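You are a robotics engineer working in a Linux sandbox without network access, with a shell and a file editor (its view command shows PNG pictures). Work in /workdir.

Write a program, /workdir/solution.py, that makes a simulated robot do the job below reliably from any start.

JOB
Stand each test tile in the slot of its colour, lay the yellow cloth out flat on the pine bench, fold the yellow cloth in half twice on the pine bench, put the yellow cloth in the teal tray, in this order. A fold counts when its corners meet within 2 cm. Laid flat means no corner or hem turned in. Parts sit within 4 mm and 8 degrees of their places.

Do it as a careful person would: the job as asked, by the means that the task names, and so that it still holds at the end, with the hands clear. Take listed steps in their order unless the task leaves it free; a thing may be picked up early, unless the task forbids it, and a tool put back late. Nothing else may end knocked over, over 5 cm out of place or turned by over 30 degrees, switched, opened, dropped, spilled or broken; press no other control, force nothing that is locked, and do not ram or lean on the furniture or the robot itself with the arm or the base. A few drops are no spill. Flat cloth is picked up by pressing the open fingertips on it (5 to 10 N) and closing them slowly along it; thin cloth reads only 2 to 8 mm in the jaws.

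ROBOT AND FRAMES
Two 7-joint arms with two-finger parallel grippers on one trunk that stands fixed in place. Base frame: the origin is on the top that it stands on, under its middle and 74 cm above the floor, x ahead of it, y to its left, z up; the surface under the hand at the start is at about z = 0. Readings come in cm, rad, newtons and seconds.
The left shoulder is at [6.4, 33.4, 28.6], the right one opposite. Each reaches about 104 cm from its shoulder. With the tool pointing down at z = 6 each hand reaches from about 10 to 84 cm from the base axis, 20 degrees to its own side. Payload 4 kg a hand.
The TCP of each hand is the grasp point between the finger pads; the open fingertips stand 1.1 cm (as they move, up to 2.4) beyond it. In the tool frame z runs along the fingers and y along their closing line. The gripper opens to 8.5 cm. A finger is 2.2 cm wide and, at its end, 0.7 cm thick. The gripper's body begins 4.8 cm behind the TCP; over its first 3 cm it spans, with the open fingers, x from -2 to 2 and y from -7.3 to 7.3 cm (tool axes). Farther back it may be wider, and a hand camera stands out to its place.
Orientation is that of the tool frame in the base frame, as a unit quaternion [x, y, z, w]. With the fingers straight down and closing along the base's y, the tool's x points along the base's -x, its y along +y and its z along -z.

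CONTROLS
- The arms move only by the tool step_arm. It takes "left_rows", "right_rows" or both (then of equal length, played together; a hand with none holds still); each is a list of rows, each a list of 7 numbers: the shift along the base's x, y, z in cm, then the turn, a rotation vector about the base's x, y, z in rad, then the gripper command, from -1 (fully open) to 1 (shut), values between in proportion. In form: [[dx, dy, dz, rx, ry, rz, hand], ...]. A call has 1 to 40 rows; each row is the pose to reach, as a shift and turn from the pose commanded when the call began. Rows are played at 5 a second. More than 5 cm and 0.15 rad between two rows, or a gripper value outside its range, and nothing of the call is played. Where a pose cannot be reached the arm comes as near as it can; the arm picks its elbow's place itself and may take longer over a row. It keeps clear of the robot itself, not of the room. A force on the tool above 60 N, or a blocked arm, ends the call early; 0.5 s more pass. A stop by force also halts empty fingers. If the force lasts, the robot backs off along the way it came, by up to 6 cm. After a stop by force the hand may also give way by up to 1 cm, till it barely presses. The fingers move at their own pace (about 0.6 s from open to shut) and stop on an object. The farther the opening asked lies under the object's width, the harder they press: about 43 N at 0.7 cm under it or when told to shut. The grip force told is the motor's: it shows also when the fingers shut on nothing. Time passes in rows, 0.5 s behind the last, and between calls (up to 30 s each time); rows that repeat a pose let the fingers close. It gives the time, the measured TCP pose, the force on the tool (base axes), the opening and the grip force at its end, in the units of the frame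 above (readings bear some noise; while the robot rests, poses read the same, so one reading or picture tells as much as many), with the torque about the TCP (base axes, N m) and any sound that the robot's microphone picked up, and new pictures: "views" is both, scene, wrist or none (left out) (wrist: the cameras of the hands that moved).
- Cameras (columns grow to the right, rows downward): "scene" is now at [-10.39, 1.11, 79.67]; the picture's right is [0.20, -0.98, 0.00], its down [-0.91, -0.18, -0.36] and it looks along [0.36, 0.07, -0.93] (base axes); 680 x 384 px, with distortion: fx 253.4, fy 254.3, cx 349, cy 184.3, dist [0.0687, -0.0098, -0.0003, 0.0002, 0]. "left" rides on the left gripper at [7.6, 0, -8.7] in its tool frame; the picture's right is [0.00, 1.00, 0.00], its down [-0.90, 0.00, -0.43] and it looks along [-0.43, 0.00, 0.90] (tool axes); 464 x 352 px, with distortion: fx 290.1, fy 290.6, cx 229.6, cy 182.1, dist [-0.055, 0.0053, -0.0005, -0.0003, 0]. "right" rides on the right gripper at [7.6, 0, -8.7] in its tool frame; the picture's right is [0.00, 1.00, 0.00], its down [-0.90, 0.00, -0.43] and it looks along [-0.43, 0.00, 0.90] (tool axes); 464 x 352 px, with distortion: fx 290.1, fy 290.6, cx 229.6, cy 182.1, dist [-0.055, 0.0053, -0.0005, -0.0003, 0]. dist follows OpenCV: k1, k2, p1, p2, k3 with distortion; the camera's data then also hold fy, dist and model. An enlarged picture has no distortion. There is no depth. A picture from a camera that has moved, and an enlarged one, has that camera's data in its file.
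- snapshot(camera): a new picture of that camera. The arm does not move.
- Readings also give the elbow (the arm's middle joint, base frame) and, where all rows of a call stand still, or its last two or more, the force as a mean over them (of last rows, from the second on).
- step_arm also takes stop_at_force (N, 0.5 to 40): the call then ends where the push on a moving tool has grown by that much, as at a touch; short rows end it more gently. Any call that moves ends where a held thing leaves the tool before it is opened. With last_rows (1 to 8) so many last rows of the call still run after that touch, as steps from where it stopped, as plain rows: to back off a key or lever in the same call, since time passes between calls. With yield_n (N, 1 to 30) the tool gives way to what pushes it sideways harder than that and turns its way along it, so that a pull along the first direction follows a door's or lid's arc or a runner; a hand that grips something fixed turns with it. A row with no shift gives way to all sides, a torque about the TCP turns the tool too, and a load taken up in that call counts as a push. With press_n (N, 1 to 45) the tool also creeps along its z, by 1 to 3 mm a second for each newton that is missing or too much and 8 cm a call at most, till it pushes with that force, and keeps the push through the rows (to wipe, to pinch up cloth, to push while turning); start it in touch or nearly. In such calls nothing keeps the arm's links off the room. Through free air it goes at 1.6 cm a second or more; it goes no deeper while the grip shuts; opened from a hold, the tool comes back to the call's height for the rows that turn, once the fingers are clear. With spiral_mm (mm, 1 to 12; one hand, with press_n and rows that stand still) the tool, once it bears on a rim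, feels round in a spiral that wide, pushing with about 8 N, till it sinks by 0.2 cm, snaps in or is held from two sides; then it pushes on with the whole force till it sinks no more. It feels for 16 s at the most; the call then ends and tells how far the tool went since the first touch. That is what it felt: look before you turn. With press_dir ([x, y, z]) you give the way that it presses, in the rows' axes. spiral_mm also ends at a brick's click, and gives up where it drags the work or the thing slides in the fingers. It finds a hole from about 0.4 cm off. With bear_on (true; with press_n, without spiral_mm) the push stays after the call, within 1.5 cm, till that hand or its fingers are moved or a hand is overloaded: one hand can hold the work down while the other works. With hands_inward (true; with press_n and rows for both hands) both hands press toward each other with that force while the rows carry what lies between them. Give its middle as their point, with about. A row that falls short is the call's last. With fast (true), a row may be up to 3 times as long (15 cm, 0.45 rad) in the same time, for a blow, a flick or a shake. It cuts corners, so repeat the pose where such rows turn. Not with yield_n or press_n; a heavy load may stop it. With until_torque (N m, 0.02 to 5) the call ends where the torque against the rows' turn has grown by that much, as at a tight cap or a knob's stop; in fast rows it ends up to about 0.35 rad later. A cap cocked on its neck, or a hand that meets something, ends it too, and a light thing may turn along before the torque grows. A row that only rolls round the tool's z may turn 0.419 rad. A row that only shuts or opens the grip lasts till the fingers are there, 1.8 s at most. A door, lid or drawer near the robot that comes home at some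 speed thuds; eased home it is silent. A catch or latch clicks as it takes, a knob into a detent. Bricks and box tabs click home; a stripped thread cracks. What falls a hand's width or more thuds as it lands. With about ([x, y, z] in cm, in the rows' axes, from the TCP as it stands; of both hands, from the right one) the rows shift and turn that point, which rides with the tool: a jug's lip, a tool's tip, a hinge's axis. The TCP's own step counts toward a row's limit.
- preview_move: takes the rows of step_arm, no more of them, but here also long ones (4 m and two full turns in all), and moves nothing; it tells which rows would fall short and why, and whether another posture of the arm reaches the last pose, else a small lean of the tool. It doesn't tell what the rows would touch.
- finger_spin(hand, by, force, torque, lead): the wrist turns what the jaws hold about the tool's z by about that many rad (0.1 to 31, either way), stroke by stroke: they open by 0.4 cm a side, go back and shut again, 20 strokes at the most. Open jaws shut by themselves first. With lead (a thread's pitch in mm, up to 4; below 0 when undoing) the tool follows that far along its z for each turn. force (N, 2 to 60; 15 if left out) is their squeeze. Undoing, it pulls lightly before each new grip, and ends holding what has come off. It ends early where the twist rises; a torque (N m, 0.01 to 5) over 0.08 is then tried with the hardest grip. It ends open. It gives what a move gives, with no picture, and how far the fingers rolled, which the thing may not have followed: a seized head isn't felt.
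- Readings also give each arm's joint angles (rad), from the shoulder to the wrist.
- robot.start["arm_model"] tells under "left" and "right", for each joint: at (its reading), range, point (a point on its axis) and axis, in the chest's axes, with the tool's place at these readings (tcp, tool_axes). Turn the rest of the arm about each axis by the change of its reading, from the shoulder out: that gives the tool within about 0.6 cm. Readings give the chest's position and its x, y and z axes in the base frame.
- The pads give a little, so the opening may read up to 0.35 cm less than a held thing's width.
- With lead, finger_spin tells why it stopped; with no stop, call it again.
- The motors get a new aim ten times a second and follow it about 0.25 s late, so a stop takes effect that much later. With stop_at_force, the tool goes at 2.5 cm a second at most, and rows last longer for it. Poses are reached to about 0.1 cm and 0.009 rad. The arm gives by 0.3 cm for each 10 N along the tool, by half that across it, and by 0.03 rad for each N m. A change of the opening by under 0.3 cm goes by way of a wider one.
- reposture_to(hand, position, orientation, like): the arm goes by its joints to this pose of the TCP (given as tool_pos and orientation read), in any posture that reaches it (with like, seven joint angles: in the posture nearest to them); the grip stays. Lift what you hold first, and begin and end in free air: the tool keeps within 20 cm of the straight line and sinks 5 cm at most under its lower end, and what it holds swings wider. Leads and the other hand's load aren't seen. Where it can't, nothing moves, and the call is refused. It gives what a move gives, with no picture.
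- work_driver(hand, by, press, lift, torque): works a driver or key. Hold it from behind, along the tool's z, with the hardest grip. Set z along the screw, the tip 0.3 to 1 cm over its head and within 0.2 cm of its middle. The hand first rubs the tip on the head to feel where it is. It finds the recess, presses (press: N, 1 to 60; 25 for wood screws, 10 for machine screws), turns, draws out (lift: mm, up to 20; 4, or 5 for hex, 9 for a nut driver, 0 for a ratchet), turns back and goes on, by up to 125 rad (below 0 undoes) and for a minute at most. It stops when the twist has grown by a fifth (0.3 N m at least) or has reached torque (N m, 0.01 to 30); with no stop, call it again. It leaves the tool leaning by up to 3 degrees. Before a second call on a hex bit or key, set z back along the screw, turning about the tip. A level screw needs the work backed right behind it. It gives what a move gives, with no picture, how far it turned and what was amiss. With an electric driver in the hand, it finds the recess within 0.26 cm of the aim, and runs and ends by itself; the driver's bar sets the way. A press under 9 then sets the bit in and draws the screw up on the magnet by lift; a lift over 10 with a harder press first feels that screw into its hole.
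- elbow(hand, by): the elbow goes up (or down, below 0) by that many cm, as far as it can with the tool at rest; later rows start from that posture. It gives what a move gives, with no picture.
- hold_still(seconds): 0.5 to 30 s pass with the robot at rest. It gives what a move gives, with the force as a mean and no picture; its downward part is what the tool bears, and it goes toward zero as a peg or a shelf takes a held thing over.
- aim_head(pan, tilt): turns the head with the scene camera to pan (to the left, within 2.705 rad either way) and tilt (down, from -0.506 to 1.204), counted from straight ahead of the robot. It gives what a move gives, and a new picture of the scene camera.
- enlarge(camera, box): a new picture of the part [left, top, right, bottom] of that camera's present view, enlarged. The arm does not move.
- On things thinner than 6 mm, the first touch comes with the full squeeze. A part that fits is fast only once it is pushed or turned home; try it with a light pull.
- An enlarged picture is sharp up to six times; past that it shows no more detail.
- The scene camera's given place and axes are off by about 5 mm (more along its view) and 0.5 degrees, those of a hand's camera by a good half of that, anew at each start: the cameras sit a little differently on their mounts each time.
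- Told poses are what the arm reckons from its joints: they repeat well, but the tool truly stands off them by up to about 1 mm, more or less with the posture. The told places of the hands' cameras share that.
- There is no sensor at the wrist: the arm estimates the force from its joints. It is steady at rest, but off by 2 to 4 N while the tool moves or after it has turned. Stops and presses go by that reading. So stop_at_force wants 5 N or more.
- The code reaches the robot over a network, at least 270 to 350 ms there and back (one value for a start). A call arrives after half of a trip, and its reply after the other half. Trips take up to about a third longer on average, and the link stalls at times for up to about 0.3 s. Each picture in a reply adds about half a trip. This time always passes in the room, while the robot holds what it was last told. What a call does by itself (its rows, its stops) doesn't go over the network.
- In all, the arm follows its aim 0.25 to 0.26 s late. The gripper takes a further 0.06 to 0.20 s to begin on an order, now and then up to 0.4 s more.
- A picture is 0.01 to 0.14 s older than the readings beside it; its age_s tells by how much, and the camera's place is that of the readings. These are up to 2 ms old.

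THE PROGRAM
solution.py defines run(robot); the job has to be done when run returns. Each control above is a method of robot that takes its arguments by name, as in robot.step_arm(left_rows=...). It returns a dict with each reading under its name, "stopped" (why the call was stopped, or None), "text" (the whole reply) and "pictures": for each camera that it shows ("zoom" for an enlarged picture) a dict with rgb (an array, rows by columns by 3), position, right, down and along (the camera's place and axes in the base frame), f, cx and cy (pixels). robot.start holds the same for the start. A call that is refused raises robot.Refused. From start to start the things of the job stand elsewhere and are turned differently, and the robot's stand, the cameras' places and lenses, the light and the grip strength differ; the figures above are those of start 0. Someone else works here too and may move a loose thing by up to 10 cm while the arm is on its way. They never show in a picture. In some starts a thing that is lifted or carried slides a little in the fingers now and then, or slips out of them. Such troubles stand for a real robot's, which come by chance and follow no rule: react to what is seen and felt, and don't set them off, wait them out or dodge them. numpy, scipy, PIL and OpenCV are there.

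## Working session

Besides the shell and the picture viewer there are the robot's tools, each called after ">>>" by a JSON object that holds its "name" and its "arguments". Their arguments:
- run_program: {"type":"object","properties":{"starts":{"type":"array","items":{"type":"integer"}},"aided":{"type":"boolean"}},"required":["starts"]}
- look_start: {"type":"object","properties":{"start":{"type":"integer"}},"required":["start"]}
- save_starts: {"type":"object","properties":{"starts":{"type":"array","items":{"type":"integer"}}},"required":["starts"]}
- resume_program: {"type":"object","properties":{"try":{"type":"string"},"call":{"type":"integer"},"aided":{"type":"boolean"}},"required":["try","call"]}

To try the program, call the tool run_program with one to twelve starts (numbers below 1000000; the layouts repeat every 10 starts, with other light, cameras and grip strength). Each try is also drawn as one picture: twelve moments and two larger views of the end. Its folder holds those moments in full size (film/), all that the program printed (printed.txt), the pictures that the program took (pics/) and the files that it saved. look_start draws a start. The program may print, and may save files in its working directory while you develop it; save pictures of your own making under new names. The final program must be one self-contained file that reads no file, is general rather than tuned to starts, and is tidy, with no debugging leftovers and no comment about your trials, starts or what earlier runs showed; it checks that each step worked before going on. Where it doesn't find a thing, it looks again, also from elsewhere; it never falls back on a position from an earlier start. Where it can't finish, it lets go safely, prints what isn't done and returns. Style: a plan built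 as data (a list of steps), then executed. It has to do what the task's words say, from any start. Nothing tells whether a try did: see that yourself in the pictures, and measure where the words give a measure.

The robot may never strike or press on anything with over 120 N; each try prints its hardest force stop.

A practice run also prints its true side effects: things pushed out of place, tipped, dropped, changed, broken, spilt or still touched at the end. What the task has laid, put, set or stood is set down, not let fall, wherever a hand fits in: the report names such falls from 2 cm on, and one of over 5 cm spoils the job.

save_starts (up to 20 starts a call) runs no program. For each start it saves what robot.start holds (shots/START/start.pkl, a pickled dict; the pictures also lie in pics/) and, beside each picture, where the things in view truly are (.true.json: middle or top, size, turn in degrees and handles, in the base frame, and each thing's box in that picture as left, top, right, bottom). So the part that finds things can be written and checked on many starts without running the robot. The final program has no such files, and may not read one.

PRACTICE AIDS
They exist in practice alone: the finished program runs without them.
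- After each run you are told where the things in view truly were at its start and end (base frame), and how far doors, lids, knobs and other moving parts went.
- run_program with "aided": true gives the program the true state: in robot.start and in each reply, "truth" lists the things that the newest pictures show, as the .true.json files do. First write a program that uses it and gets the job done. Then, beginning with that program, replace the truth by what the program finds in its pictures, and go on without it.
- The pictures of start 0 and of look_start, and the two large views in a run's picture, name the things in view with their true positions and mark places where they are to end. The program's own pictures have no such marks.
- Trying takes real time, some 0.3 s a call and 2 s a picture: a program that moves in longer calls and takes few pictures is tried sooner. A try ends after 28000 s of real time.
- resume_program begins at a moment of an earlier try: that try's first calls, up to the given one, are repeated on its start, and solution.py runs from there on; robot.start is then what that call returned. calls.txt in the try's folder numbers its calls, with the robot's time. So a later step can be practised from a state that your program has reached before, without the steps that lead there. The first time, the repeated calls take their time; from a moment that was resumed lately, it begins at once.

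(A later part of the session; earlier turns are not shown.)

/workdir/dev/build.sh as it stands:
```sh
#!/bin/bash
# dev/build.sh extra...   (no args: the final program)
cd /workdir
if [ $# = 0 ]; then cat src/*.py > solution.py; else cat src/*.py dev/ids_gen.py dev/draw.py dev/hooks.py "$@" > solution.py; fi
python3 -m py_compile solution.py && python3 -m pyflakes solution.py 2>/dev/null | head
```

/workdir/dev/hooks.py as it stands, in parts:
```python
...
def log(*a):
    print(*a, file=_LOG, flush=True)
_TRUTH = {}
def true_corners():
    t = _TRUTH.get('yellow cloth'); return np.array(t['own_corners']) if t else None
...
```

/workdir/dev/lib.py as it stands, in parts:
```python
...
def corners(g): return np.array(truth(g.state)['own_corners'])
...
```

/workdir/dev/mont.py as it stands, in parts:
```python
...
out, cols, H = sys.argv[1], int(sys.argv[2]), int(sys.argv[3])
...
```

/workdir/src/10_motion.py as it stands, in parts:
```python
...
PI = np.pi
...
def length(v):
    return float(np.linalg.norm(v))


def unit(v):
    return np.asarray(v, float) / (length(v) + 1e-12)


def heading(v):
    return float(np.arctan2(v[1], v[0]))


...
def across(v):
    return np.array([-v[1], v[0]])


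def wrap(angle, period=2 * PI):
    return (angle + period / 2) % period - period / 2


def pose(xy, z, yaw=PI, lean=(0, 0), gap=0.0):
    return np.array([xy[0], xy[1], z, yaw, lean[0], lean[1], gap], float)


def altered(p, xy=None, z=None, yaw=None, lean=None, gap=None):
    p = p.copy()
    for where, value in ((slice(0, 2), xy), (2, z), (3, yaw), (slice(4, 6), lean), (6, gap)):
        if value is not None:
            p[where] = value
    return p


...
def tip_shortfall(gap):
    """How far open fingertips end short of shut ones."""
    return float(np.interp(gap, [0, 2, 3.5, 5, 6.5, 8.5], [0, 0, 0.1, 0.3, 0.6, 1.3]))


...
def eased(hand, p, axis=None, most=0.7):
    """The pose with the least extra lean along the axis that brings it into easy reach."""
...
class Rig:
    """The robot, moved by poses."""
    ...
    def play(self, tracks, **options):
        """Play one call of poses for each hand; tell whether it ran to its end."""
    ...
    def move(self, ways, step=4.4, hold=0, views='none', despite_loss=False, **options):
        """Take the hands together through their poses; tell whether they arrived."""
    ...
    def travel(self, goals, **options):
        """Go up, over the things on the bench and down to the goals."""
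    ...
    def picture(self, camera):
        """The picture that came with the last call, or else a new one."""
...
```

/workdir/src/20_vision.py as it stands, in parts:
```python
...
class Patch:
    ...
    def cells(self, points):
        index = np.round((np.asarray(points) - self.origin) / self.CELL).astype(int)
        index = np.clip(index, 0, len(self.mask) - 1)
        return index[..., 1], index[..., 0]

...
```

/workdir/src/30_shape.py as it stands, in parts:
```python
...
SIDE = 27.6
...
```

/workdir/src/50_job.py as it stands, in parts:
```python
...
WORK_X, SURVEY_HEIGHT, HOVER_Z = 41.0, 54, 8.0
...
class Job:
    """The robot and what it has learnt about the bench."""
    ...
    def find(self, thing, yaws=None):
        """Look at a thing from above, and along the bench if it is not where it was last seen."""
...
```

```bash
cd /workdir && cat > dev/rounds.py <<'E'
import re,sys,numpy as np
for f in sys.argv[1:]:
  print('##',f,[l.strip() for l in open(f+'/log.txt') if l.startswith('variant')])
  out=[];corners=None;seen=False
  for l in open(f+'/log.txt'):
    m=re.search(r'(\[\[.*\]\])',l)
    if l.startswith('== cloth'):
        m=re.search(r'cloth (\d+) t (\S+).*misfit (\[.*?\])(?: open (\S+))?',l)
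        if out: print(' ',' '.join(out),'=> c%s %s %s'%(m.group(1),m.group(4),m.group(3)))
        out=[];seen=False
    elif '> hold' in l:
        h=re.search(r"'way', (\S+), 'taut', (\w+), 'span (\d+) turn (\S+)'.*?\((\d\.\d)\).*?\((\d\.\d)\)",l)
        out.append('H(w%s %s s%s t%s a%s/%s)'%(h.group(1),h.group(2)[0],h.group(3),h.group(4),h.group(5),h.group(6)) if h else 'H-')
    elif '> preview' in l and 'short' in l: out.append('x')
    elif 'MOVED' in l: out.append('MOVED')
    elif l.startswith('#'):
        w=l.split()[2].split('/')[-1]
        hs=re.findall(r'([lr])\[(.*?)\] g(\S+) F(\S+)',l)
        if w=='look' and m: corners=np.array(eval(m.group(1)))
        if w=='tug' and 'tug' not in out: out.append('tug')
        if w=='pinch' and not seen:
            seen=True
            for h,p,g,F in hs:
                p=np.array(eval(p)); d=np.linalg.norm(corners[:,:2]-p[:2],axis=1) if corners is not None else np.zeros(4); o=np.argsort(d)
                out.append('%s@'%h+'/'.join('c%d:%.0f'%(i,d[i]) for i in o[:2] if d[i]<6 or i==o[0]))
        elif w in('pinch','carry'):
            s=','.join(g[1:] if g[0]=='0' else g for h,p,g,F in hs)
            if len(hs)==2 and w=='carry' and 'STOP' in l and 'force' in l: s+='~%.0f'%np.linalg.norm(np.subtract(eval(hs[0][1])[:2],eval(hs[1][1])[:2]))
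            elif 'STOP' in l: s+='!'+('lost' if 'left the tool' in l else 'F' if 'force' in l else 'blk')
            if w=='pinch' and out and out[-1].startswith('p'): out.pop()
            if not(out and out[-1]==w[0]+s): out.append(w[0]+s)
        elif 'STOP' in l and w!='lower_tile': out.append('STOP:'+w)
E
cat dev/draw.py dev/mont.py; python3 dev/mont.py tmp/m.png 7 280 runs/019_start0/c*.png runs/019_start1/c*.png
```

```text
def draw_patch(pic, cloth, doubtful=(), true=None, half=25):
    c = cloth.middle; res = 0.125
    X, Y = np.meshgrid(np.arange(c[0] + half, c[0] - half, -res), np.arange(c[1] + half, c[1] - half, -res), indexing='ij')
    uv = project(pic, np.dstack([X, Y, np.full_like(X, 0.2)])).astype(np.float32)
    im = np.ascontiguousarray(cv2.remap(pic['rgb'], uv[..., 0], uv[..., 1], cv2.INTER_CUBIC)[..., ::-1])
    px = lambda p: (int(round((c[1] + half - p[1]) / res)), int(round((c[0] + half - p[0]) / res)))
    for p in cloth.outline[::4]: im[min(max(px(p)[1], 0), len(im) - 1), min(max(px(p)[0], 0), len(im) - 1)] = (255, 0, 0)
    for k in corners_of(cloth):
        cv2.putText(im, '%.1f' % k.trueness, px(k.at), 0, 0.4, (255, 255, 255), 1)
    for i, (m, _, a, b) in enumerate(pairs_of(cloth, doubtful)[:2]):
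        cv2.line(im, px(a.at), px(b.at), (0, 0, 255) if i == 0 else (255, 128, 0), 1); cv2.putText(im, '%.2f' % m, px((a.at + b.at) / 2), 0, 0.45, (0, 0, 255), 1)
    for i, p in enumerate(true if true is not None else []): cv2.circle(im, px(p), 4, (0, 160, 0), 1)
    r = cloth.rectangle()
    cv2.putText(im, 'A%.2f %.1fx%.1f mis %.1f %.1f %s' % (cloth.area / SIDE ** 2, *r[2], *misfit(cloth), '' if cloth.whole else 'CUT'), (3, len(im) - 5), 0, 0.5, (255, 255, 255), 1)
    return im
import sys, cv2, numpy as np
# usage: mont.py out cols height files...
out, cols, H = sys.argv[1], int(sys.argv[2]), int(sys.argv[3])
ims = []
for f in sys.argv[4:]:
    im = cv2.imread(f)
    if im is None: print('missing', f); continue
    im = cv2.resize(im, (int(im.shape[1] * H / im.shape[0]), H), interpolation=cv2.INTER_CUBIC if H > im.shape[0] else cv2.INTER_AREA)
    p = f.split('/'); lab = (p[1][:14] + ' ' if len(p) > 2 else '') + p[-1][:-4]
    cv2.putText(im, lab, (3, 13), 0, 0.45, (0, 0, 0), 3); cv2.putText(im, lab, (3, 13), 0, 0.45, (255, 255, 255), 1)
    ims.append(im)
rows = [np.hstack(ims[i:i + cols]) for i in range(0, len(ims), cols)]
W = max(r.shape[1] for r in rows)
cv2.imwrite(out, np.vstack([np.pad(r, ((0, 0), (0, W - r.shape[1]), (0, 0))) for r in rows]))
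```

View /workdir/tmp/m.png

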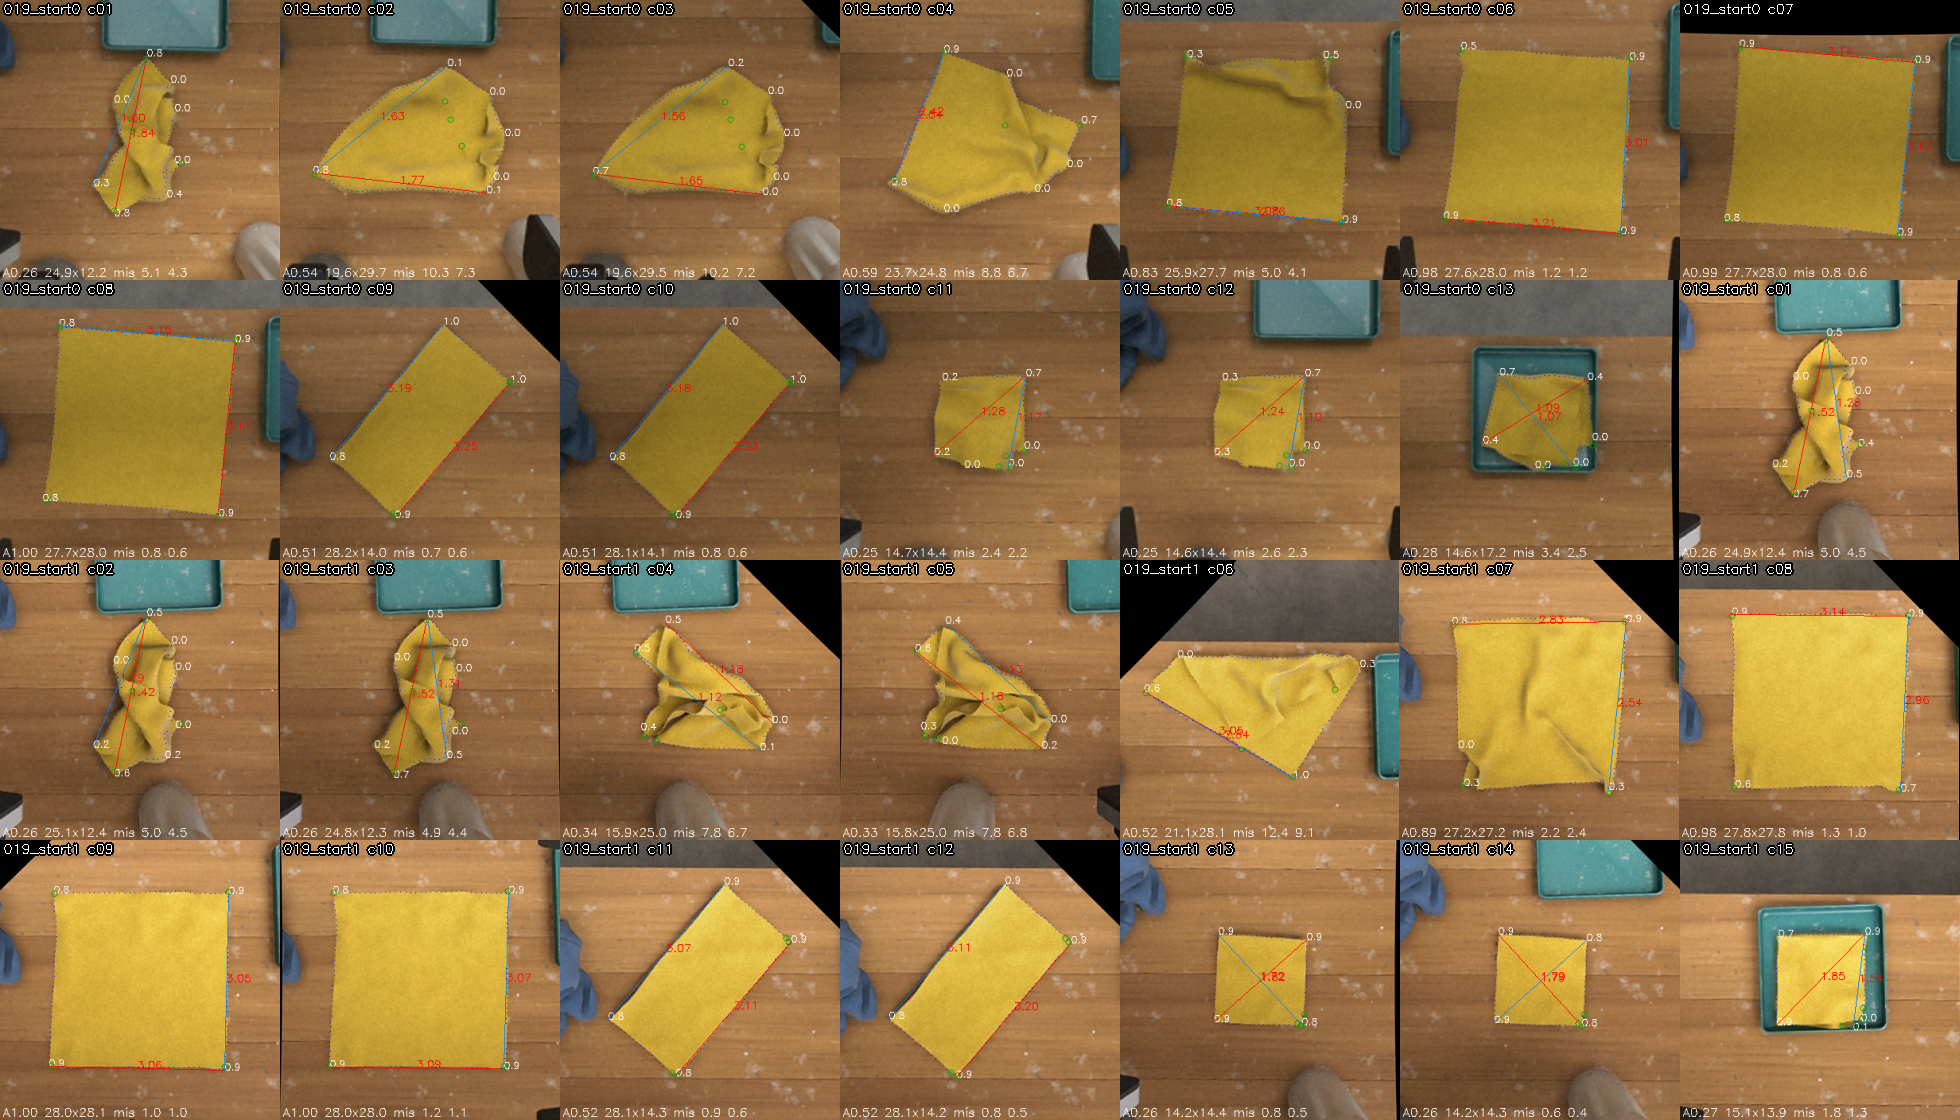

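```bash
cd /workdir && python3 dev/mont.py tmp/m.png 7 280 runs/019_start4/c{04,05,06,07,08,09,10,11,13}.png runs/019_start5/c{05,06,07,08,09,11,12,13}.png runs/019_start9/c{06,07,08,10,11,12}.png runs/019_start3/c{06,07,08,09,11}.png
```

```text
(no output)
```

View /workdir/tmp/m.png

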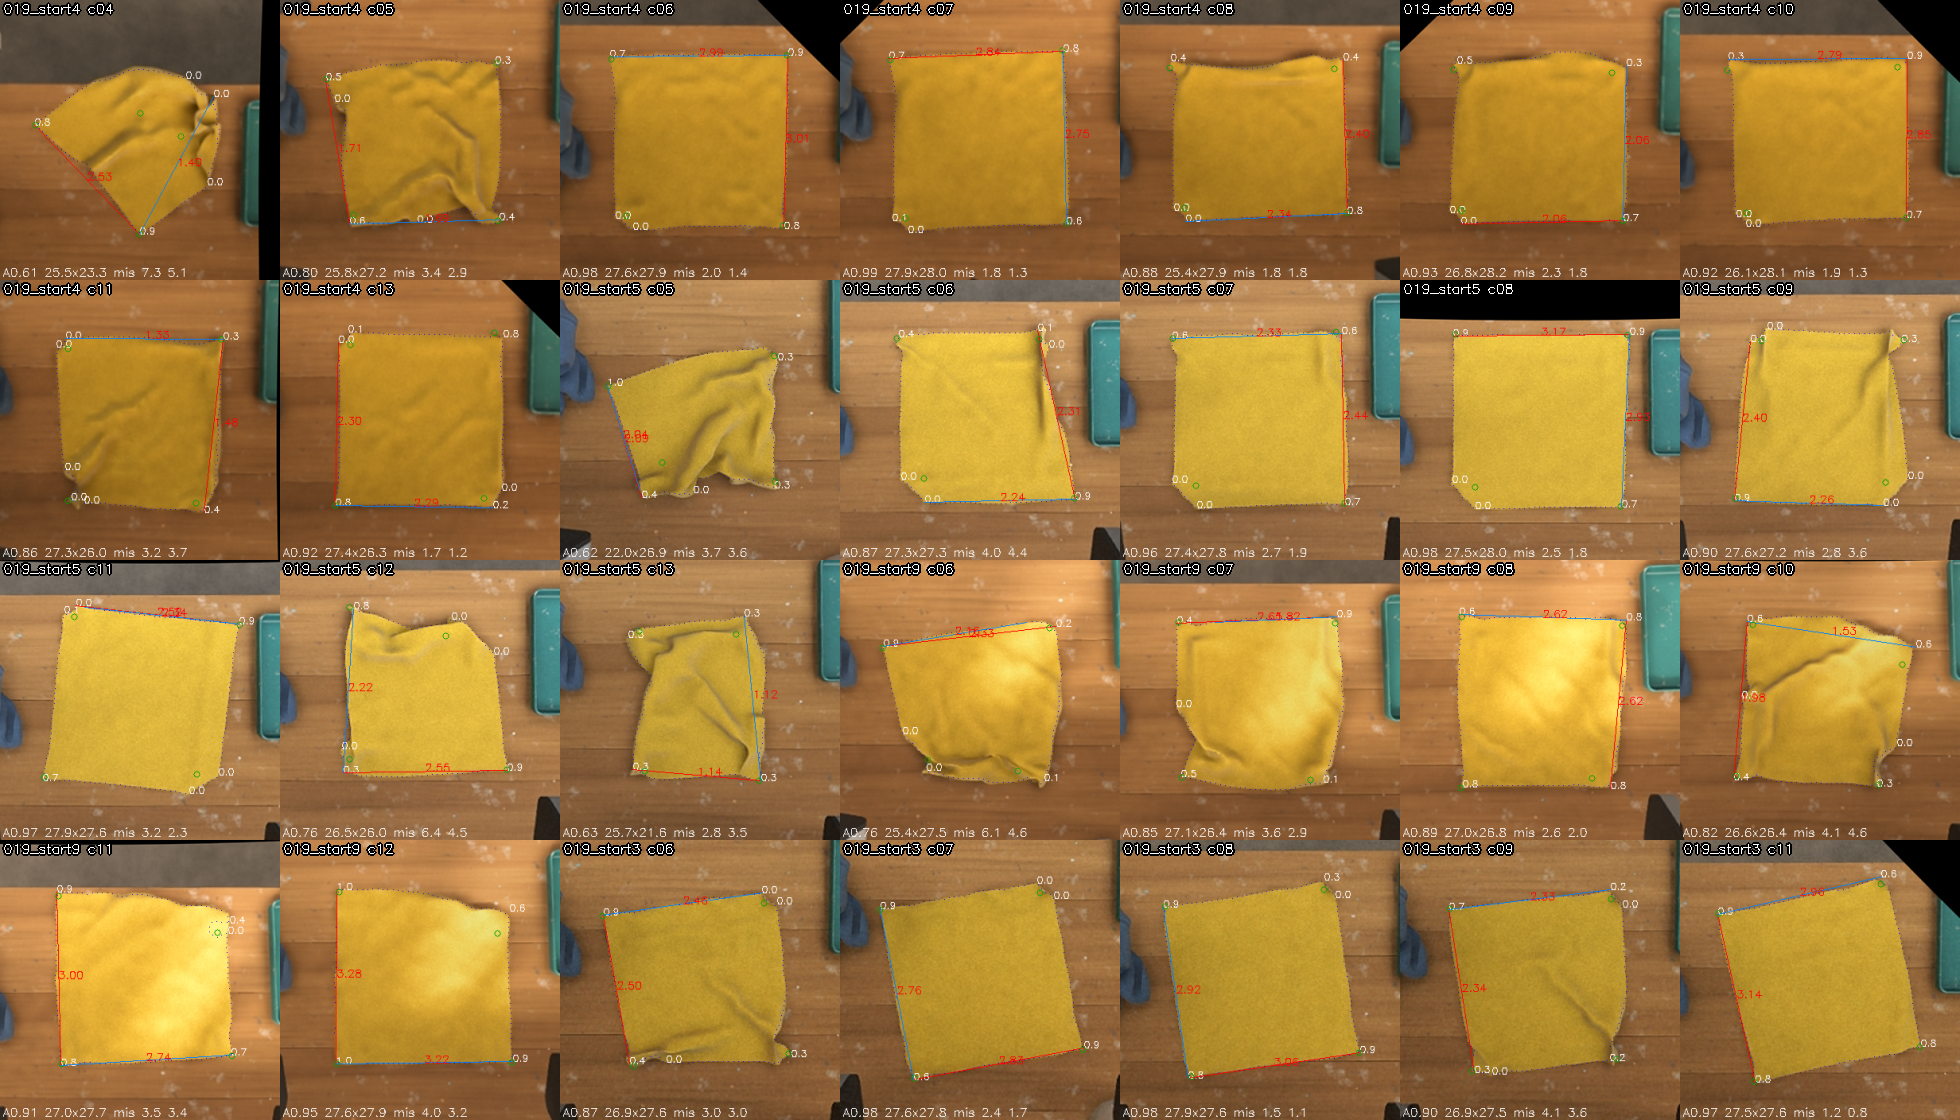

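```bash
cd /workdir && for s in 3 4 5 9; do echo "# $s"; grep -B1 "== cloth" runs/019_start$s/log.txt | grep -v "^--" | sed -e 's/^\(#[0-9]*\) .*/\1/' | paste - - | sed -e 's/misfit.*open/open/' | cut -c1-170 | tail -n +4; done; ls runs/019_start5/pics | head -70 | tr '\n' ' '
```

```text
# 3
#32	== cloth 4 t 104.2 [ 26.3 -14.3] [18.8 24.8] open 0.43 sides [18.3, 10.9, 19.8, 16.1] diag 11.1 17.1 z [0.1, 1.7, 0.1, 0.1]
#41	== cloth 5 t 128.8 [ 40.2 -11.9] [26.  18.6] open 0.51 sides [22.9, 10.1, 18.2, 19.0] diag 28.7 20.4 z [0.2, 0.1, 1.2, 1.4]
#52	== cloth 6 t 162.8 [ 33.1 -12.3] [26.9 27.6] open 0.88 sides [24.5, 24.1, 25.5, 23.9] diag 36.4 32.8 z [0.8, 0.1, 0.1, 1.5]
#57	== cloth 7 t 177.4 [ 29.2 -11.6] [27.6 27.8] open 0.98 sides [26.9, 27.0, 25.4, 25.5] diag 38.8 35.2 z [0.2, 0.5, 0.1, 1.5]
#63	== cloth 8 t 195.7 [ 38.  -11.3] [27.9 27.6] open 0.98 sides [26.7, 27.0, 25.2, 26.2] diag 38.2 36.0 z [0.2, 0.6, 0.1, 1.6]
#72	== cloth 9 t 220.8 [ 33.5 -12.1] [26.9 27.5] open 0.90 sides [22.9, 25.7, 25.5, 25.2] diag 35.4 34.7 z [0.1, 0.1, 0.1, 1.6]
#77	== cloth 10 t 234.5 [ 30.9 -15.9] [28.  27.3] open 0.95 sides [26.5, 26.6, 24.7, 26.2] diag 37.7 35.8 z [0.1, 0.4, 0.1, 1.6]
#83	== cloth 11 t 252.8 [ 39.7 -14.8] [27.5 27.6] open 0.97 sides [26.6, 27.0, 25.9, 26.5] diag 37.9 36.9 z [0.1, 0.4, 0.1, 2.0]
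== cloth 12 t 252.8 [ 39.7 -14.8] [27.5 27.6] open 0.97 sides [26.6, 27.0, 25.9, 26.5] diag 37.9 36.9 z [0.1, 0.4, 0.1, 2.0]	#91
== cloth 13 t 285.1 [40.6 -9.7] [28.2 14.1] open 0.51 sides [26.7, 0.6, 27.3, 0.4] diag 27.1 27.0 z [0.2, 0.4, 0.2, 0.1]	#92
== cloth 14 t 287.3 [40.6 -9.7] [28.2 14. ] open 0.51 sides [26.7, 0.6, 27.3, 0.4] diag 27.1 27.0 z [0.2, 0.4, 0.2, 0.1]	#100
== cloth 15 t 320.3 [25.3 -8.7] [14.8 14.3] open 0.26 sides [1.6, 1.4, 3.3, 2.2] diag 2.9 2.5 z [0.1, 0.6, 0.1, 0.4]	
# 4
#32	== cloth 4 t 109.5 [ 50.8 -32.7] [25.5 23.3] open 0.61 sides [7.6, 16.8, 23.8, 16.6] diag 19.0 23.1 z [0.5, 2.4, 0.5, 0.1]
#41	== cloth 5 t 141.5 [ 33.5 -26.1] [25.8 27.2] open 0.81 sides [26.9, 24.8, 22.7, 21.7] diag 35.0 32.8 z [0.1, 0.7, 0.5, 0.1]
#47	== cloth 6 t 160.6 [ 40.2 -26.3] [27.6 27.9] open 0.98 sides [27.6, 26.8, 24.6, 24.8] diag 37.6 35.7 z [0.1, 0.1, 0.2, 0.1]
#52	== cloth 7 t 176.1 [ 34.3 -25.7] [27.9 28. ] open 0.98 sides [27.0, 27.1, 25.4, 25.0] diag 37.7 36.2 z [0.1, 0.1, 0.2, 0.1]
#61	== cloth 8 t 208.2 [ 40.7 -28.7] [25.4 27.9] open 0.87 sides [25.8, 22.7, 25.5, 22.1] diag 36.0 32.0 z [0.2, 0.1, 0.3, 0.1]
#66	== cloth 9 t 224.5 [ 35.7 -28.7] [26.8 28.2] open 0.92 sides [24.9, 23.4, 25.5, 22.2] diag 35.7 32.1 z [0.1, 0.1, 0.2, 0.1]
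#72	== cloth 10 t 242.7 [ 41.8 -28.5] [26.1 28.1] open 0.92 sides [26.8, 23.7, 25.1, 22.6] diag 36.4 33.0 z [0.1, 0.1, 0.3, 0.1]
#81	== cloth 11 t 269.9 [ 33.1 -28.5] [27.3 26. ] open 0.87 sides [26.1, 20.1, 23.9, 24.1] diag 35.0 31.5 z [0.1, 0.1, 0.2, 0.1]
#87	== cloth 12 t 288.7 [ 41.2 -29. ] [27.7 26. ] open 0.89 sides [26.0, 22.7, 25.2, 23.4] diag 36.5 32.3 z [0.1, 0.1, 0.3, 0.1]
#92	== cloth 13 t 304.2 [ 35.1 -30.9] [27.4 26.3] open 0.89 sides [26.0, 23.3, 25.4, 22.7] diag 36.8 32.0 z [0.1, 0.1, 0.3, 0.1]
#101	== cloth 14 t 337.2 [ 41.6 -28.3] [26.1 27.5] open 0.88 sides [23.4, 23.2, 24.1, 21.6] diag 34.6 30.6 z [0.1, 0.1, 0.4, 0.1]
# 5
#69	== cloth 4 t 193.8 [ 49.3 -14.2] [15.2 24.4] open 0.36 sides [14.9, 13.3, 11.1, 21.5] diag 17.5 23.6 z [0.4, 0.1, 0.5, 0.1]
#78	== cloth 5 t 220.3 [31.2 -9.9] [22.  26.9] open 0.63 sides [19.7, 26.5, 14.6, 18.1] diag 30.1 24.3 z [0.1, 0.1, 0.1, 0.1]
#90	== cloth 6 t 250.7 [ 40.1 -14.4] [27.3 27.3] open 0.86 sides [25.6, 22.4, 22.4, 23.8] diag 37.5 28.4 z [0.1, 0.1, 0.1, 0.1]
#95	== cloth 7 t 266.2 [ 35.5 -13.1] [27.4 27.8] open 0.97 sides [26.9, 25.7, 23.5, 23.6] diag 37.4 32.8 z [0.1, 0.1, 0.1, 0.1]
#100	== cloth 8 t 281.1 [ 41.2 -13.7] [27.5 28. ] open 0.97 sides [26.9, 27.1, 24.1, 23.1] diag 37.5 33.8 z [0.1, 0.1, 0.1, 0.1]
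#109	== cloth 9 t 311.3 [ 39.  -11.6] [27.6 27.2] open 0.90 sides [22.3, 25.2, 23.8, 22.6] diag 36.4 29.6 z [0.3, 0.1, 0.1, 0.1]
#114	== cloth 10 t 325.4 [ 34.3 -12.4] [27.5 27.9] open 0.96 sides [25.1, 25.4, 24.5, 23.8] diag 38.7 30.7 z [0.1, 0.1, 0.1, 0.1]
#120	== cloth 11 t 343.2 [ 41.5 -12.5] [27.9 27.6] open 0.97 sides [26.0, 25.8, 24.0, 24.4] diag 39.0 31.3 z [0.1, 0.1, 0.1, 0.1]
#129	== cloth 12 t 372.0 [ 38.8 -14.2] [26.5 26. ] open 0.75 sides [23.9, 24.9, 23.1, 15.8] diag 35.5 24.6 z [0.6, 0.1, 0.1, 0.5]
#138	== cloth 13 t 397.7 [ 32.9 -11.9] [25.7 21.6] open 0.63 sides [22.0, 18.1, 23.2, 15.3] diag 30.1 25.8 z [1.4, 0.4, 0.1, 0.3]
#141	== cloth 14 t 406.4 [ 32.9 -11.8] [25.7 21.4] open 0.63 sides [22.0, 18.1, 23.2, 15.3] diag 30.1 25.8 z [1.4, 0.4, 0.1, 0.3]
# 9
#31	== cloth 4 t 106.2 [ 25.8 -15.4] [19.4 23.5] open 0.40 sides [12.6, 10.7, 21.1, 23.8] diag 2.7 17.5 z [0.4, 3.5, 0.1, 0.1]
#40	== cloth 5 t 131.8 [ 41.3 -12.3] [25.3 18. ] open 0.48 sides [14.9, 15.0, 16.1, 8.1] diag 22.9 13.6 z [0.1, 0.1, 2.9, 0.1]
#49	== cloth 6 t 164.0 [ 31.  -13.2] [25.4 27.5] open 0.76 sides [14.2, 19.0, 26.4, 23.1] diag 28.7 28.2 z [0.7, 0.1, 0.8, 1.3]
#58	== cloth 7 t 190.2 [ 39.5 -14.9] [27.1 26.4] open 0.86 sides [20.2, 24.3, 24.7, 24.9] diag 32.3 34.2 z [0.1, 0.1, 0.1, 1.3]
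#63	== cloth 8 t 205.9 [ 35.3 -18.6] [27.  26.8] open 0.89 sides [20.7, 26.9, 25.4, 24.6] diag 32.6 36.1 z [0.1, 0.1, 0.1, 1.3]
#66	== cloth 9 t 214.7 [ 35.3 -18.6] [27.  26.6] open 0.89 sides [20.7, 26.9, 25.4, 24.6] diag 32.6 36.1 z [0.1, 0.1, 0.1, 1.3]
#75	== cloth 10 t 241.3 [ 34.  -14.9] [26.6 26.4] open 0.82 sides [19.2, 22.3, 24.0, 24.4] diag 31.4 31.9 z [0.1, 0.1, 0.3, 1.6]
#81	== cloth 11 t 259.2 [ 44.4 -14.3] [27.  27.7] open 0.91 sides [19.5, 26.8, 26.4, 25.7] diag 32.0 37.2 z [0.3, 0.1, 0.1, 1.0]
#86	== cloth 12 t 274.4 [ 36.7 -14.7] [27.6 27.9] open 0.96 sides [20.4, 27.5, 27.0, 25.8] diag 32.6 38.1 z [0.1, 0.1, 0.1, 1.0]
#96	== cloth 13 t 301.9 [ 36.4 -23.3] [31.1 12.9] open 0.32 sides [10.3, 19.0, 20.5, 10.8] diag 28.4 9.5 z [0.1, 0.1, 0.9, 0.9]
#104	== cloth 14 t 323.8 [ 36.6 -23.3] [31.  12.8] open 0.32 sides [8.4, 18.8, 20.6, 8.2] diag 26.0 9.3 z [0.1, 0.1, 0.9, 1.0]
000_left.json 000_left.png 000_right.json 000_right.png 000_scene.json 000_scene.png 001_left.json 001_left.png 001_right.json 001_right.png 004_left.json 004_left.png 004_right.json 004_right.png 005_left.json 005_left.png 005_right.json 005_right.png 007_right.json 007_right.png 008_right.json 008_right.png 014_right.json 014_right.png 019_right.json 019_right.png 021_right.json 021_right.png 026_right.json 026_right.png 032_right.json 032_right.png 033_right.json 033_right.png 039_right.json 039_right.png 044_right.json 044_right.png 046_right.json 046_right.png 051_right.json 051_right.png 057_right.json 057_right.png 058_left.json 058_left.png 058_right.json 058_right.png 060_left.json 060_left.png 060_right.json 060_right.png 073_left.json 073_left.png 073_right.json 073_right.png 074_left.json 074_left.png 074_right.json 074_right.png 076_left.json 076_left.png 076_right.json 076_right.png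 082_left.json 082_left.png 082_right.json 082_right.png 084_left.json 084_left.png 
```

```bash
cd /workdir && for s in 3 4 5 9; do echo "# $s"; grep -E "tug/hover" runs/019_start$s/log.txt | cut -c1-130; done; ls runs/019_start3/pics | grep png | tr '\n' ' '
```

```text
# 3
#53 166.8 tug/hover l[22.59, -2.92, 8.26, 3.15, -0.0, -0.0] g0.00 F0 r[22.61, -24.77, 8.15, 3.13, 0.27, 0.15] g0.00 F2  
#58 181.1 tug/hover l[39.07, 2.52, 8.17, 3.15, -0.0, -0.0] g0.00 F0 r[42.94, -19.72, 8.18, 3.14, -0.0, 0.0] g0.00 F1  
#73 224.2 tug/hover l[21.18, -2.58, 8.22, 3.14, 0.0, -0.01] g0.00 F-1 r[22.62, -21.32, 8.17, 3.14, 0.16, 0.12] g0.00 F1  
#78 238.2 tug/hover l[40.77, -1.79, 8.16, 3.14, 0.01, -0.0] g0.00 F0 r[45.43, -24.01, 8.25, 3.15, 0.0, -0.01] g0.00 F1  
# 4
#42 146.1 tug/hover l[42.4, -14.26, 8.24, 3.15, -0.0, -0.0] g0.00 F1 r[44.42, -37.42, 8.22, 3.14, 0.0, 0.01] g0.00 F-0  
#48 164.4 tug/hover l[28.95, -14.55, 8.2, 3.14, -0.0, 0.0] g0.00 F1 r[27.95, -37.98, 8.18, 3.14, 0.15, -0.04] g0.00 F1  
#62 212.6 tug/hover l[29.24, -18.06, 8.21, 3.15, 0.0, 0.0] g0.00 F2 r[30.14, -41.26, 8.25, 3.14, 0.04, -0.01] g0.00 F0  
#67 227.9 tug/hover l[45.97, -17.66, 8.2, 3.15, 0.0, 0.0] g0.00 F1 r[45.91, -41.12, 8.12, 3.15, 0.0, -0.0] g0.00 F0  
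#82 274.3 tug/hover l[45.15, -18.42, 8.19, 3.14, -0.0, -0.01] g0.00 F1 r[44.67, -40.42, 8.19, 3.15, 0.0, -0.0] g0.00 F-0  
#88 292.6 tug/hover l[28.7, -18.74, 8.21, 3.14, -0.01, 0.0] g0.00 F0 r[29.42, -39.75, 8.25, 3.14, 0.1, -0.03] g0.00 F0  
# 5
#91 255.0 tug/hover l[28.22, -5.64, 8.24, 3.15, 0.0, -0.0] g0.00 F0 r[28.64, -27.12, 8.22, 3.14, 0.15, 0.04] g0.00 F0  
#96 269.7 tug/hover l[47.03, -0.97, 8.18, 3.14, 0.0, -0.01] g0.00 F1 r[47.9, -23.97, 8.1, 3.14, 0.0, 0.0] g0.00 F0  
#110 314.8 tug/hover l[27.45, 0.91, 8.14, 3.14, 0.0, -0.0] g0.00 F1 r[27.76, -21.86, 8.18, 3.14, 0.09, 0.05] g0.00 F-1  
#115 329.0 tug/hover l[45.95, -1.92, 8.17, 3.15, -0.0, -0.0] g0.00 F1 r[45.36, -25.47, 8.2, 3.14, -0.0, -0.0] g0.00 F0  
# 9
#59 195.2 tug/hover l[29.1, -4.45, 8.15, 3.14, 0.01, -0.01] g0.00 F1 r[28.59, -23.95, 8.16, 3.14, 0.09, 0.04] g0.00 F0  
#64 209.6 tug/hover l[47.4, -7.09, 8.25, 3.13, 0.0, 0.0] g0.00 F1 r[46.76, -30.43, 8.18, 3.14, -0.0, -0.0] g0.00 F2  
#76 244.9 tug/hover l[45.23, -4.18, 8.11, 3.15, 0.01, 0.01] g0.00 F1 r[41.74, -27.06, 8.21, 3.15, 0.0, -0.0] g0.00 F1  
#82 262.7 tug/hover l[32.08, -2.69, 8.23, 3.15, -0.0, 0.01] g0.00 F2 r[33.45, -26.63, 8.17, 3.14, 0.0, -0.0] g0.00 F1  
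000_left.png 000_right.png 000_scene.png 001_left.png 001_right.png 004_left.png 004_right.png 005_left.png 005_right.png 007_left.png 007_right.png 008_left.png 008_right.png 021_left.png 021_right.png 023_left.png 023_right.png 024_left.png 024_right.png 031_left.png 031_right.png 034_left.png 034_right.png 045_left.png 045_right.png 048_left.png 048_right.png 058_left.png 058_right.png 062_left.png 062_right.png 072_left.png 072_right.png 074_left.png 074_right.png 079_left.png 079_right.png 080_left.png 080_right.png 085_left.png 085_right.png 087_left.png 087_right.png 089_left.png 089_right.png 098_left.png 098_right.png 099_left.png 099_right.png 104_left.png 104_right.png 105_left.png 105_right.png 110_left.png 110_right.png 111_left.png 111_right.png 112_left.png 112_right.png 121_left.png 121_right.png 122_left.png 122_right.png 123_left.png 123_right.png 132_left.png 132_right.png 133_left.png 133_right.png 134_left.png 134_right.png 138_left.png 138_right.png 139_left.png 139_right.png 142_left.png 142_right.png 143_left.png 143_right.png 147_left.png 147_right.png 148_left.png 148_right.png 151_left.png 151_right.png 
```

```bash
cd /workdir && head -c 600 runs/019_start3/pics/079_left.json; echo; sed -n 50,60p runs/019_start3/calls.txt | cut -c1-200; python3 - <<'E'
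import json,glob
for s in (3,4,5,9):
    print(s,[(f[-13:-5].strip('/'),[round(x) for x in j['position']]) for f in sorted(glob.glob(f'runs/019_start{s}/pics/*_left.json')) if (j:=json.load(open(f)))['position'][2]<21])
E
```

```text
{"position": [50.7, 19.35, 33.05], "right": [-0.0076, -1.0, 0.0016], "down": [-0.9017, 0.0076, 0.4324], "along": [-0.4324, 0.0019, -0.9017], "f": 290.1, "cx": 229.6, "cy": 182.1, "fy": 290.6, "dist": [-0.055, 0.0053, -0.0005, -0.0003, 0], "model": "radial", "age_s": 0.037}
50 156.7 s step_arm
51 158.7 s step_arm
52 162.8 s step_arm
53 166.8 s step_arm
54 168.8 s step_arm
55 172.2 s step_arm
56 173.5 s step_arm
57 177.4 s step_arm
58 181.1 s step_arm
59 183.2 s step_arm
60 188.0 s step_arm
3 [('034_left', [14, -12, 19]), ('048_left', [20, -11, 19]), ('062_left', [40, -14, 19]), ('074_left', [30, -3, 19]), ('080_left', [47, 3, 19]), ('089_left', [33, -1, 19]), ('099_left', [29, -3, 19]), ('105_left', [49, -2, 19]), ('112_left', [39, -11, 19]), ('123_left', [51, 3, 16])]
4 [('035_left', [31, -27, 19]), ('049_left', [47, -24, 19]), ('060_left', [50, -14, 19]), ('068_left', [37, -15, 19]), ('076_left', [46, -21, 19]), ('086_left', [37, -18, 19]), ('093_left', [54, -18, 19]), ('101_left', [34, -30, 17]), ('111_left', [53, -19, 19]), ('118_left', [36, -19, 19]), ('125_left', [46, -29, 19])]
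5 [('084_left', [17, -17, 19]), ('097_left', [41, -9, 19]), ('111_left', [38, -6, 19]), ('122_left', [36, -6, 19]), ('128_left', [55, -1, 19]), ('135_left', [52, -31, 21]), ('145_left', [35, 1, 19]), ('151_left', [54, -2, 19]), ('159_left', [50, -31, 20]), ('169_left', [35, -5, 19]), ('179_left', [45, -10, 19])]
9 [('035_left', [25, -6, 19]), ('048_left', [37, -6, 19]), ('060_left', [43, -17, 19]), ('072_left', [32, -3, 19]), ('083_left', [37, -4, 19]), ('089_left', [55, -7, 19]), ('094_left', [46, -15, 19]), ('104_left', [53, -4, 19]), ('111_left', [40, -3, 19]), ('118_left', [47, -10, 19])]
```

```bash
cd /workdir && python3 dev/mont.py tmp/m.png 3 440 runs/019_start5/pics/122_left.png runs/019_start5/pics/145_right.png runs/019_start3/pics/080_right.png runs/019_start3/pics/105_right.png runs/019_start4/pics/068_left.png runs/019_start9/pics/083_right.png
```

```text
(no output)
```

View /workdir/tmp/m.png

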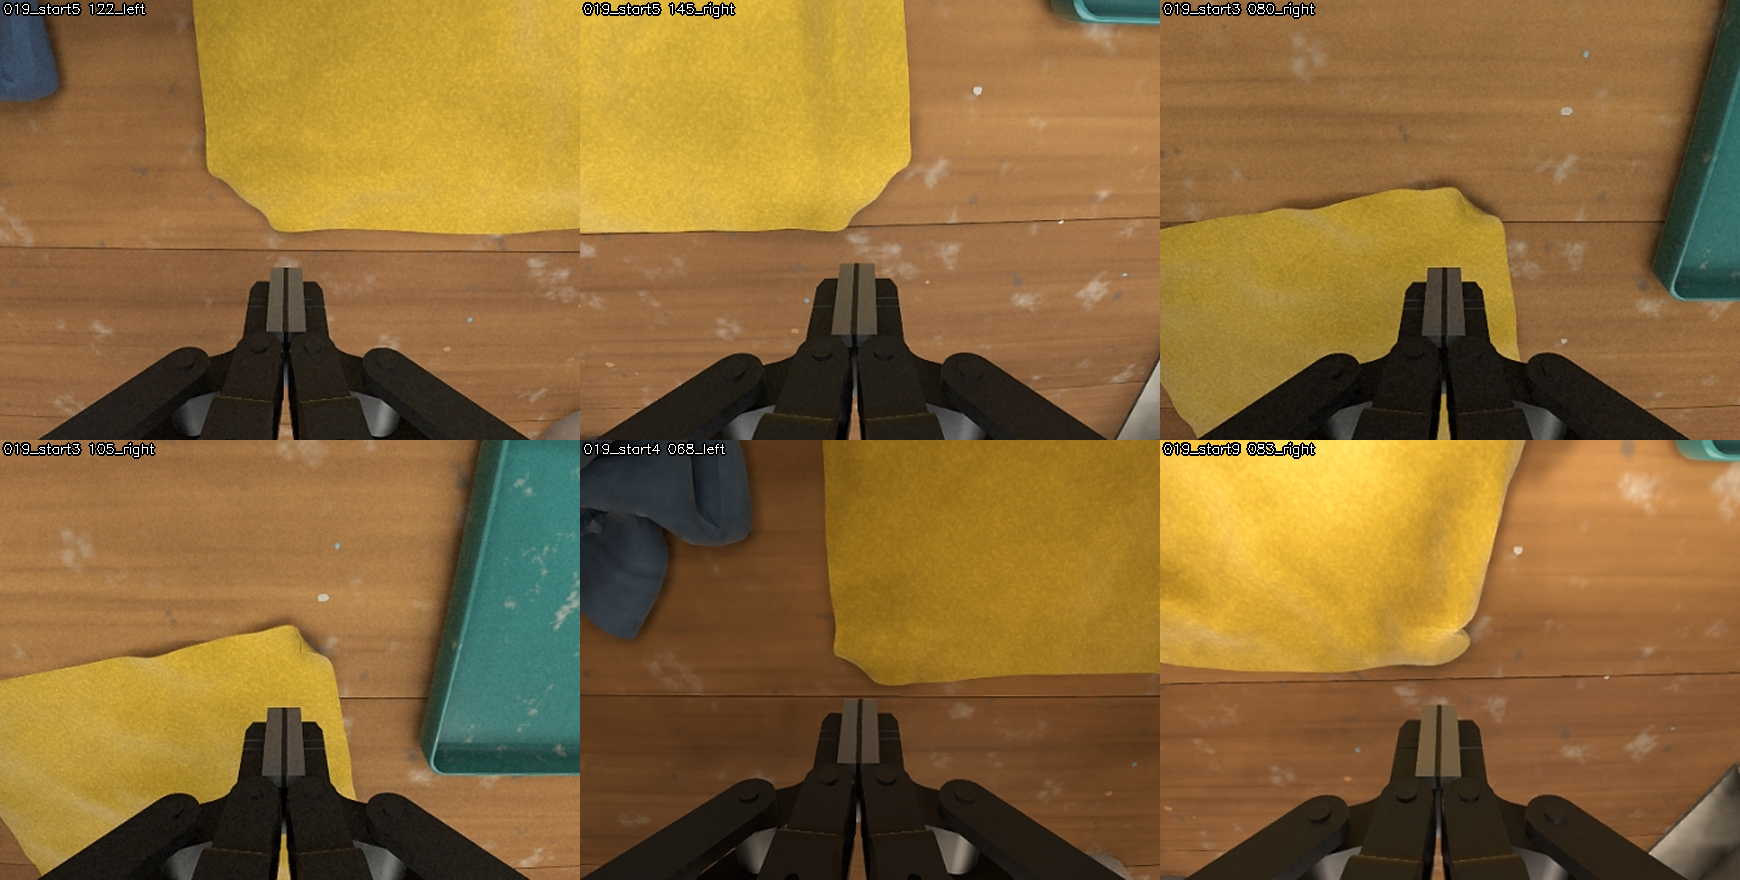

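```bash
cd /workdir
grep -n -i -B2 -A14 "def release" tmp/src_017/60_cloth.py; grep -n -i "iron" tmp/src_017/*.py; grep -h variant runs/017_start*/log.txt | head -12; grep -n "== cloth" runs/019_start0/log.txt | sed -n 7p; grep -B1 "== cloth 7" runs/019_start0/log.txt | cut -c1-60; cat dev/ids_gen.py | head -20
```

```text
45-
46-
47:def release(rig, hands, way):
48-    """Open the fingers while they move on, so that the held ridge drops forward."""
49-    now = {hand: rig.aim[hand] for hand in hands}
50-    rig.move({hand: [altered(p, xy=p[:2] + way * on, z=p[2] + up, gap=4.5)
51-                     for on, up in ((0.1, 0), (0.4, 0), (0.8, 0.1), (1.5, 0.5), (2.5, 5))] for hand, p in now.items()})
52-
53-
54-def iron(rig, outward, back, drag, gap=HEM_GAP, floor=0.0):
55-    """Set the held ridges down, part the fingertips along the cloth and draw it smooth with them."""
56-    ways = {}
57-    for hand, out in outward.items():
58-        p = rig.aim[hand]
59-        p = altered(p, xy=p[:2] + back, z=floor + PRESS_Z + length(p[4:6]))
60-        ways[hand] = [p, p] + [altered(p, xy=p[:2] + out * opening / 2, z=p[2] - tip_shortfall(opening), gap=opening)
61-                               for opening in np.linspace(0, gap, 6)[1:]]
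tmp/src_017/60_cloth.py:54:def iron(rig, outward, back, drag, gap=HEM_GAP, floor=0.0):
tmp/src_017/60_cloth.py:119:def lay_by_hem(job, yaws, way, lengthwise, short, ironed):
tmp/src_017/60_cloth.py:134:    reach = SIDE / 2 - (FINGER_INSET + 2.5 if lengthwise else HEM_DEPTH + HEM_GAP / 2 + 0.5) * ironed - 4.2 * (not ironed)
tmp/src_017/60_cloth.py:140:    if not ironed:
tmp/src_017/60_cloth.py:143:        iron(rig, OUTWARD, -0.5 * forward, {hand: 3.5 * forward + 0.4 * OUTWARD[hand] for hand in HANDS})
tmp/src_017/60_cloth.py:145:        iron(rig, {hand: forward for hand in HANDS}, -1.2 * forward, {hand: 3.0 * forward + 0.4 * OUTWARD[hand] for hand in HANDS})
tmp/src_017/60_cloth.py:218:        lengthwise, ironed = VARIANT(job, opened)
tmp/src_017/60_cloth.py:227:            doubtful = lay_by_hem(job, yaws, way, lengthwise, 3.0 * (not opened), ironed) if plans else lay_by_point(job, *grips)
variant 0 7 10 0
variant 1 7 16 0
variant 10 5 12 5
variant 11 5 18 5
variant 2 5 12 1
variant 3 5 18 1
variant 4 7 10 2
variant 5 7 16 2
variant 6 5 12 3
variant 7 5 18 3
variant 8 7 10 4
variant 9 7 16 4
78:== cloth 7 t 165.6 [ 40.9 -14.6] [27.7 28. ] misfit [0.8 0.6] open 1.00 sides [27.7, 27.6, 27.2, 27.3] diag 38.6 39.0 z [0.1, 0.1, 0.3, 0.1]
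#52 165.6 find/look l[43.0, 17.6, 21.93, 3.14, -0.0, 0.0] g4
== cloth 7 t 165.6 [ 40.9 -14.6] [27.7 28. ] misfit [0.8 0.6
START_IDS = {(263.9, 349.0): 3, (253.1, 349.0): 8, (258.2, 349.0): 5, (252.7, 349.0): 17, (255.8, 349.0): 9, (265.0, 349.0): 2, (234.7, 349.0): 11, (262.2, 349.0): 13, (249.8, 349.0): 6, (261.6, 349.0): 14, (250.2, 349.0): 19, (249.9, 349.0): 7, (253.4, 349.0): 0, (245.0, 349.0): 10, (254.7, 349.0): 18, (264.8, 349.0): 15, (263.7, 349.0): 12, (253.2, 349.0): 16, (262.0, 349.0): 4, (268.0, 349.0): 1}
def start_id(robot):
    p = robot.start['pictures'].get('scene')
    return START_IDS.get((round(p['f'], 1), round(p['cx'], 1)), -1) if p else -1
```

```bash
cd /workdir && cat > dev/xlib.py <<'E'
MAXTRY, LENGTHWISE, TUG_ORDER, STOW = 11, 1.5, 1, 0
def quick_job(robot, y):
    job = Job.__new__(Job); job.rig = Rig(robot); job.rest = job.tiles_at = job.tray_home = None
    job.place = np.array([WORK_X, y]); job.last_seen = {'cloth': job.place.copy(), 'tray': None}
    return job
def defects():
    c = true_corners()[:, :2]
    s = [length(c[i] - c[(i + 1) % 4]) for i in range(4)]
    return [round(float(SIDE * 2 ** .5 - length(c[i] - c[(i + 2) % 4])), 1) for i in range(2)], np.round(SIDE - np.array(s), 1).tolist(), true_corners()[:, 2].tolist(), _TRUTH['yellow cloth']['lies_open']
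def up(job, hands, z=HOVER_Z):
    job.rig.move({h: altered(job.rig.aim[h], z=z) for h in hands}, views='wrist')
def rub(job, strokes, force, speed=0.6):
    """strokes: hand -> (start pose, end pose)"""
    rig = job.rig
    rig.travel({h: altered(a, z=5) for h, (a, b) in strokes.items()})
    rig.move({h: altered(a, z=0.6 - tip_shortfall(a[6]) + length(a[4:6])) for h, (a, b) in strokes.items()}, step=2.5)
    n = int(max(max(length(b[:2] - a[:2]), abs(b[6] - a[6])) for a, b in strokes.values()) / speed) + 3
    shares = np.r_[np.zeros(5), np.linspace(0, 1, n), 1]
    rig.play({h: [altered(a + s * (b - a), z=rig.aim[h][2]) for s in shares] for h, (a, b) in strokes.items()}, press_n=force, press_dir=[0, 0, -1])
    up(job, list(strokes))
E
cat > dev/x2.py <<'E'
def run(robot):
    job = quick_job(robot, -26); rig = job.rig
    K = 2
    def corner():
        c = true_corners()[:, :2]; p = c[(K + 1) % 4] + c[(K + 3) % 4] - c[(K + 2) % 4]
        return p, unit(c[(K + 2) % 4] - p)
    def show(s):
        print(s, defects()); cv2.imwrite('e%02d.png' % rig.n, rig.picture('left')['rgb'][..., ::-1]); return defects()[0][K % 2] < 1.2
    job.find('cloth'); print('start', defects(), corner())
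    def P(xy, d, gap=0): 
        yaw = heading(across(d)); return eased('left', pose(xy, 0, PI + wrap(yaw - PI, PI), gap=gap))
    p, d = corner(); rub(job, {'left': (P(p + 2.4 * d, d), P(p + 7 * d, d))}, 10); show('inward')
    q = p + 8 * d; rub(job, {'left': (P(q, d), P(q - 5 * d, d))}, 7)
    if show('back'): return
    p, d = corner(); rub(job, {'left': (P(p + 3 * d, d), P(p + 3 * d, d, 4.5))}, 12)
    if show('reverse'): return
    p, d = corner(); hold = eased('right', pose(p + 22 * d, 0))
    rub(job, {'left': (P(p + 6 * d, d), P(p - 1 * d, d)), 'right': (hold, hold)}, 8)
    if show('wipe'): return
    p, d = corner(); hold = P(p + 1.6 * d, d); pull = eased('right', pose(p + 22 * d, 0))
    rub(job, {'left': (hold, hold), 'right': (pull, altered(pull, xy=pull[:2] + 5 * d))}, 8)
    if show('pull from under'): return
E
dev/build.sh dev/xlib.py dev/x2.py
```

```text
(no output)
```

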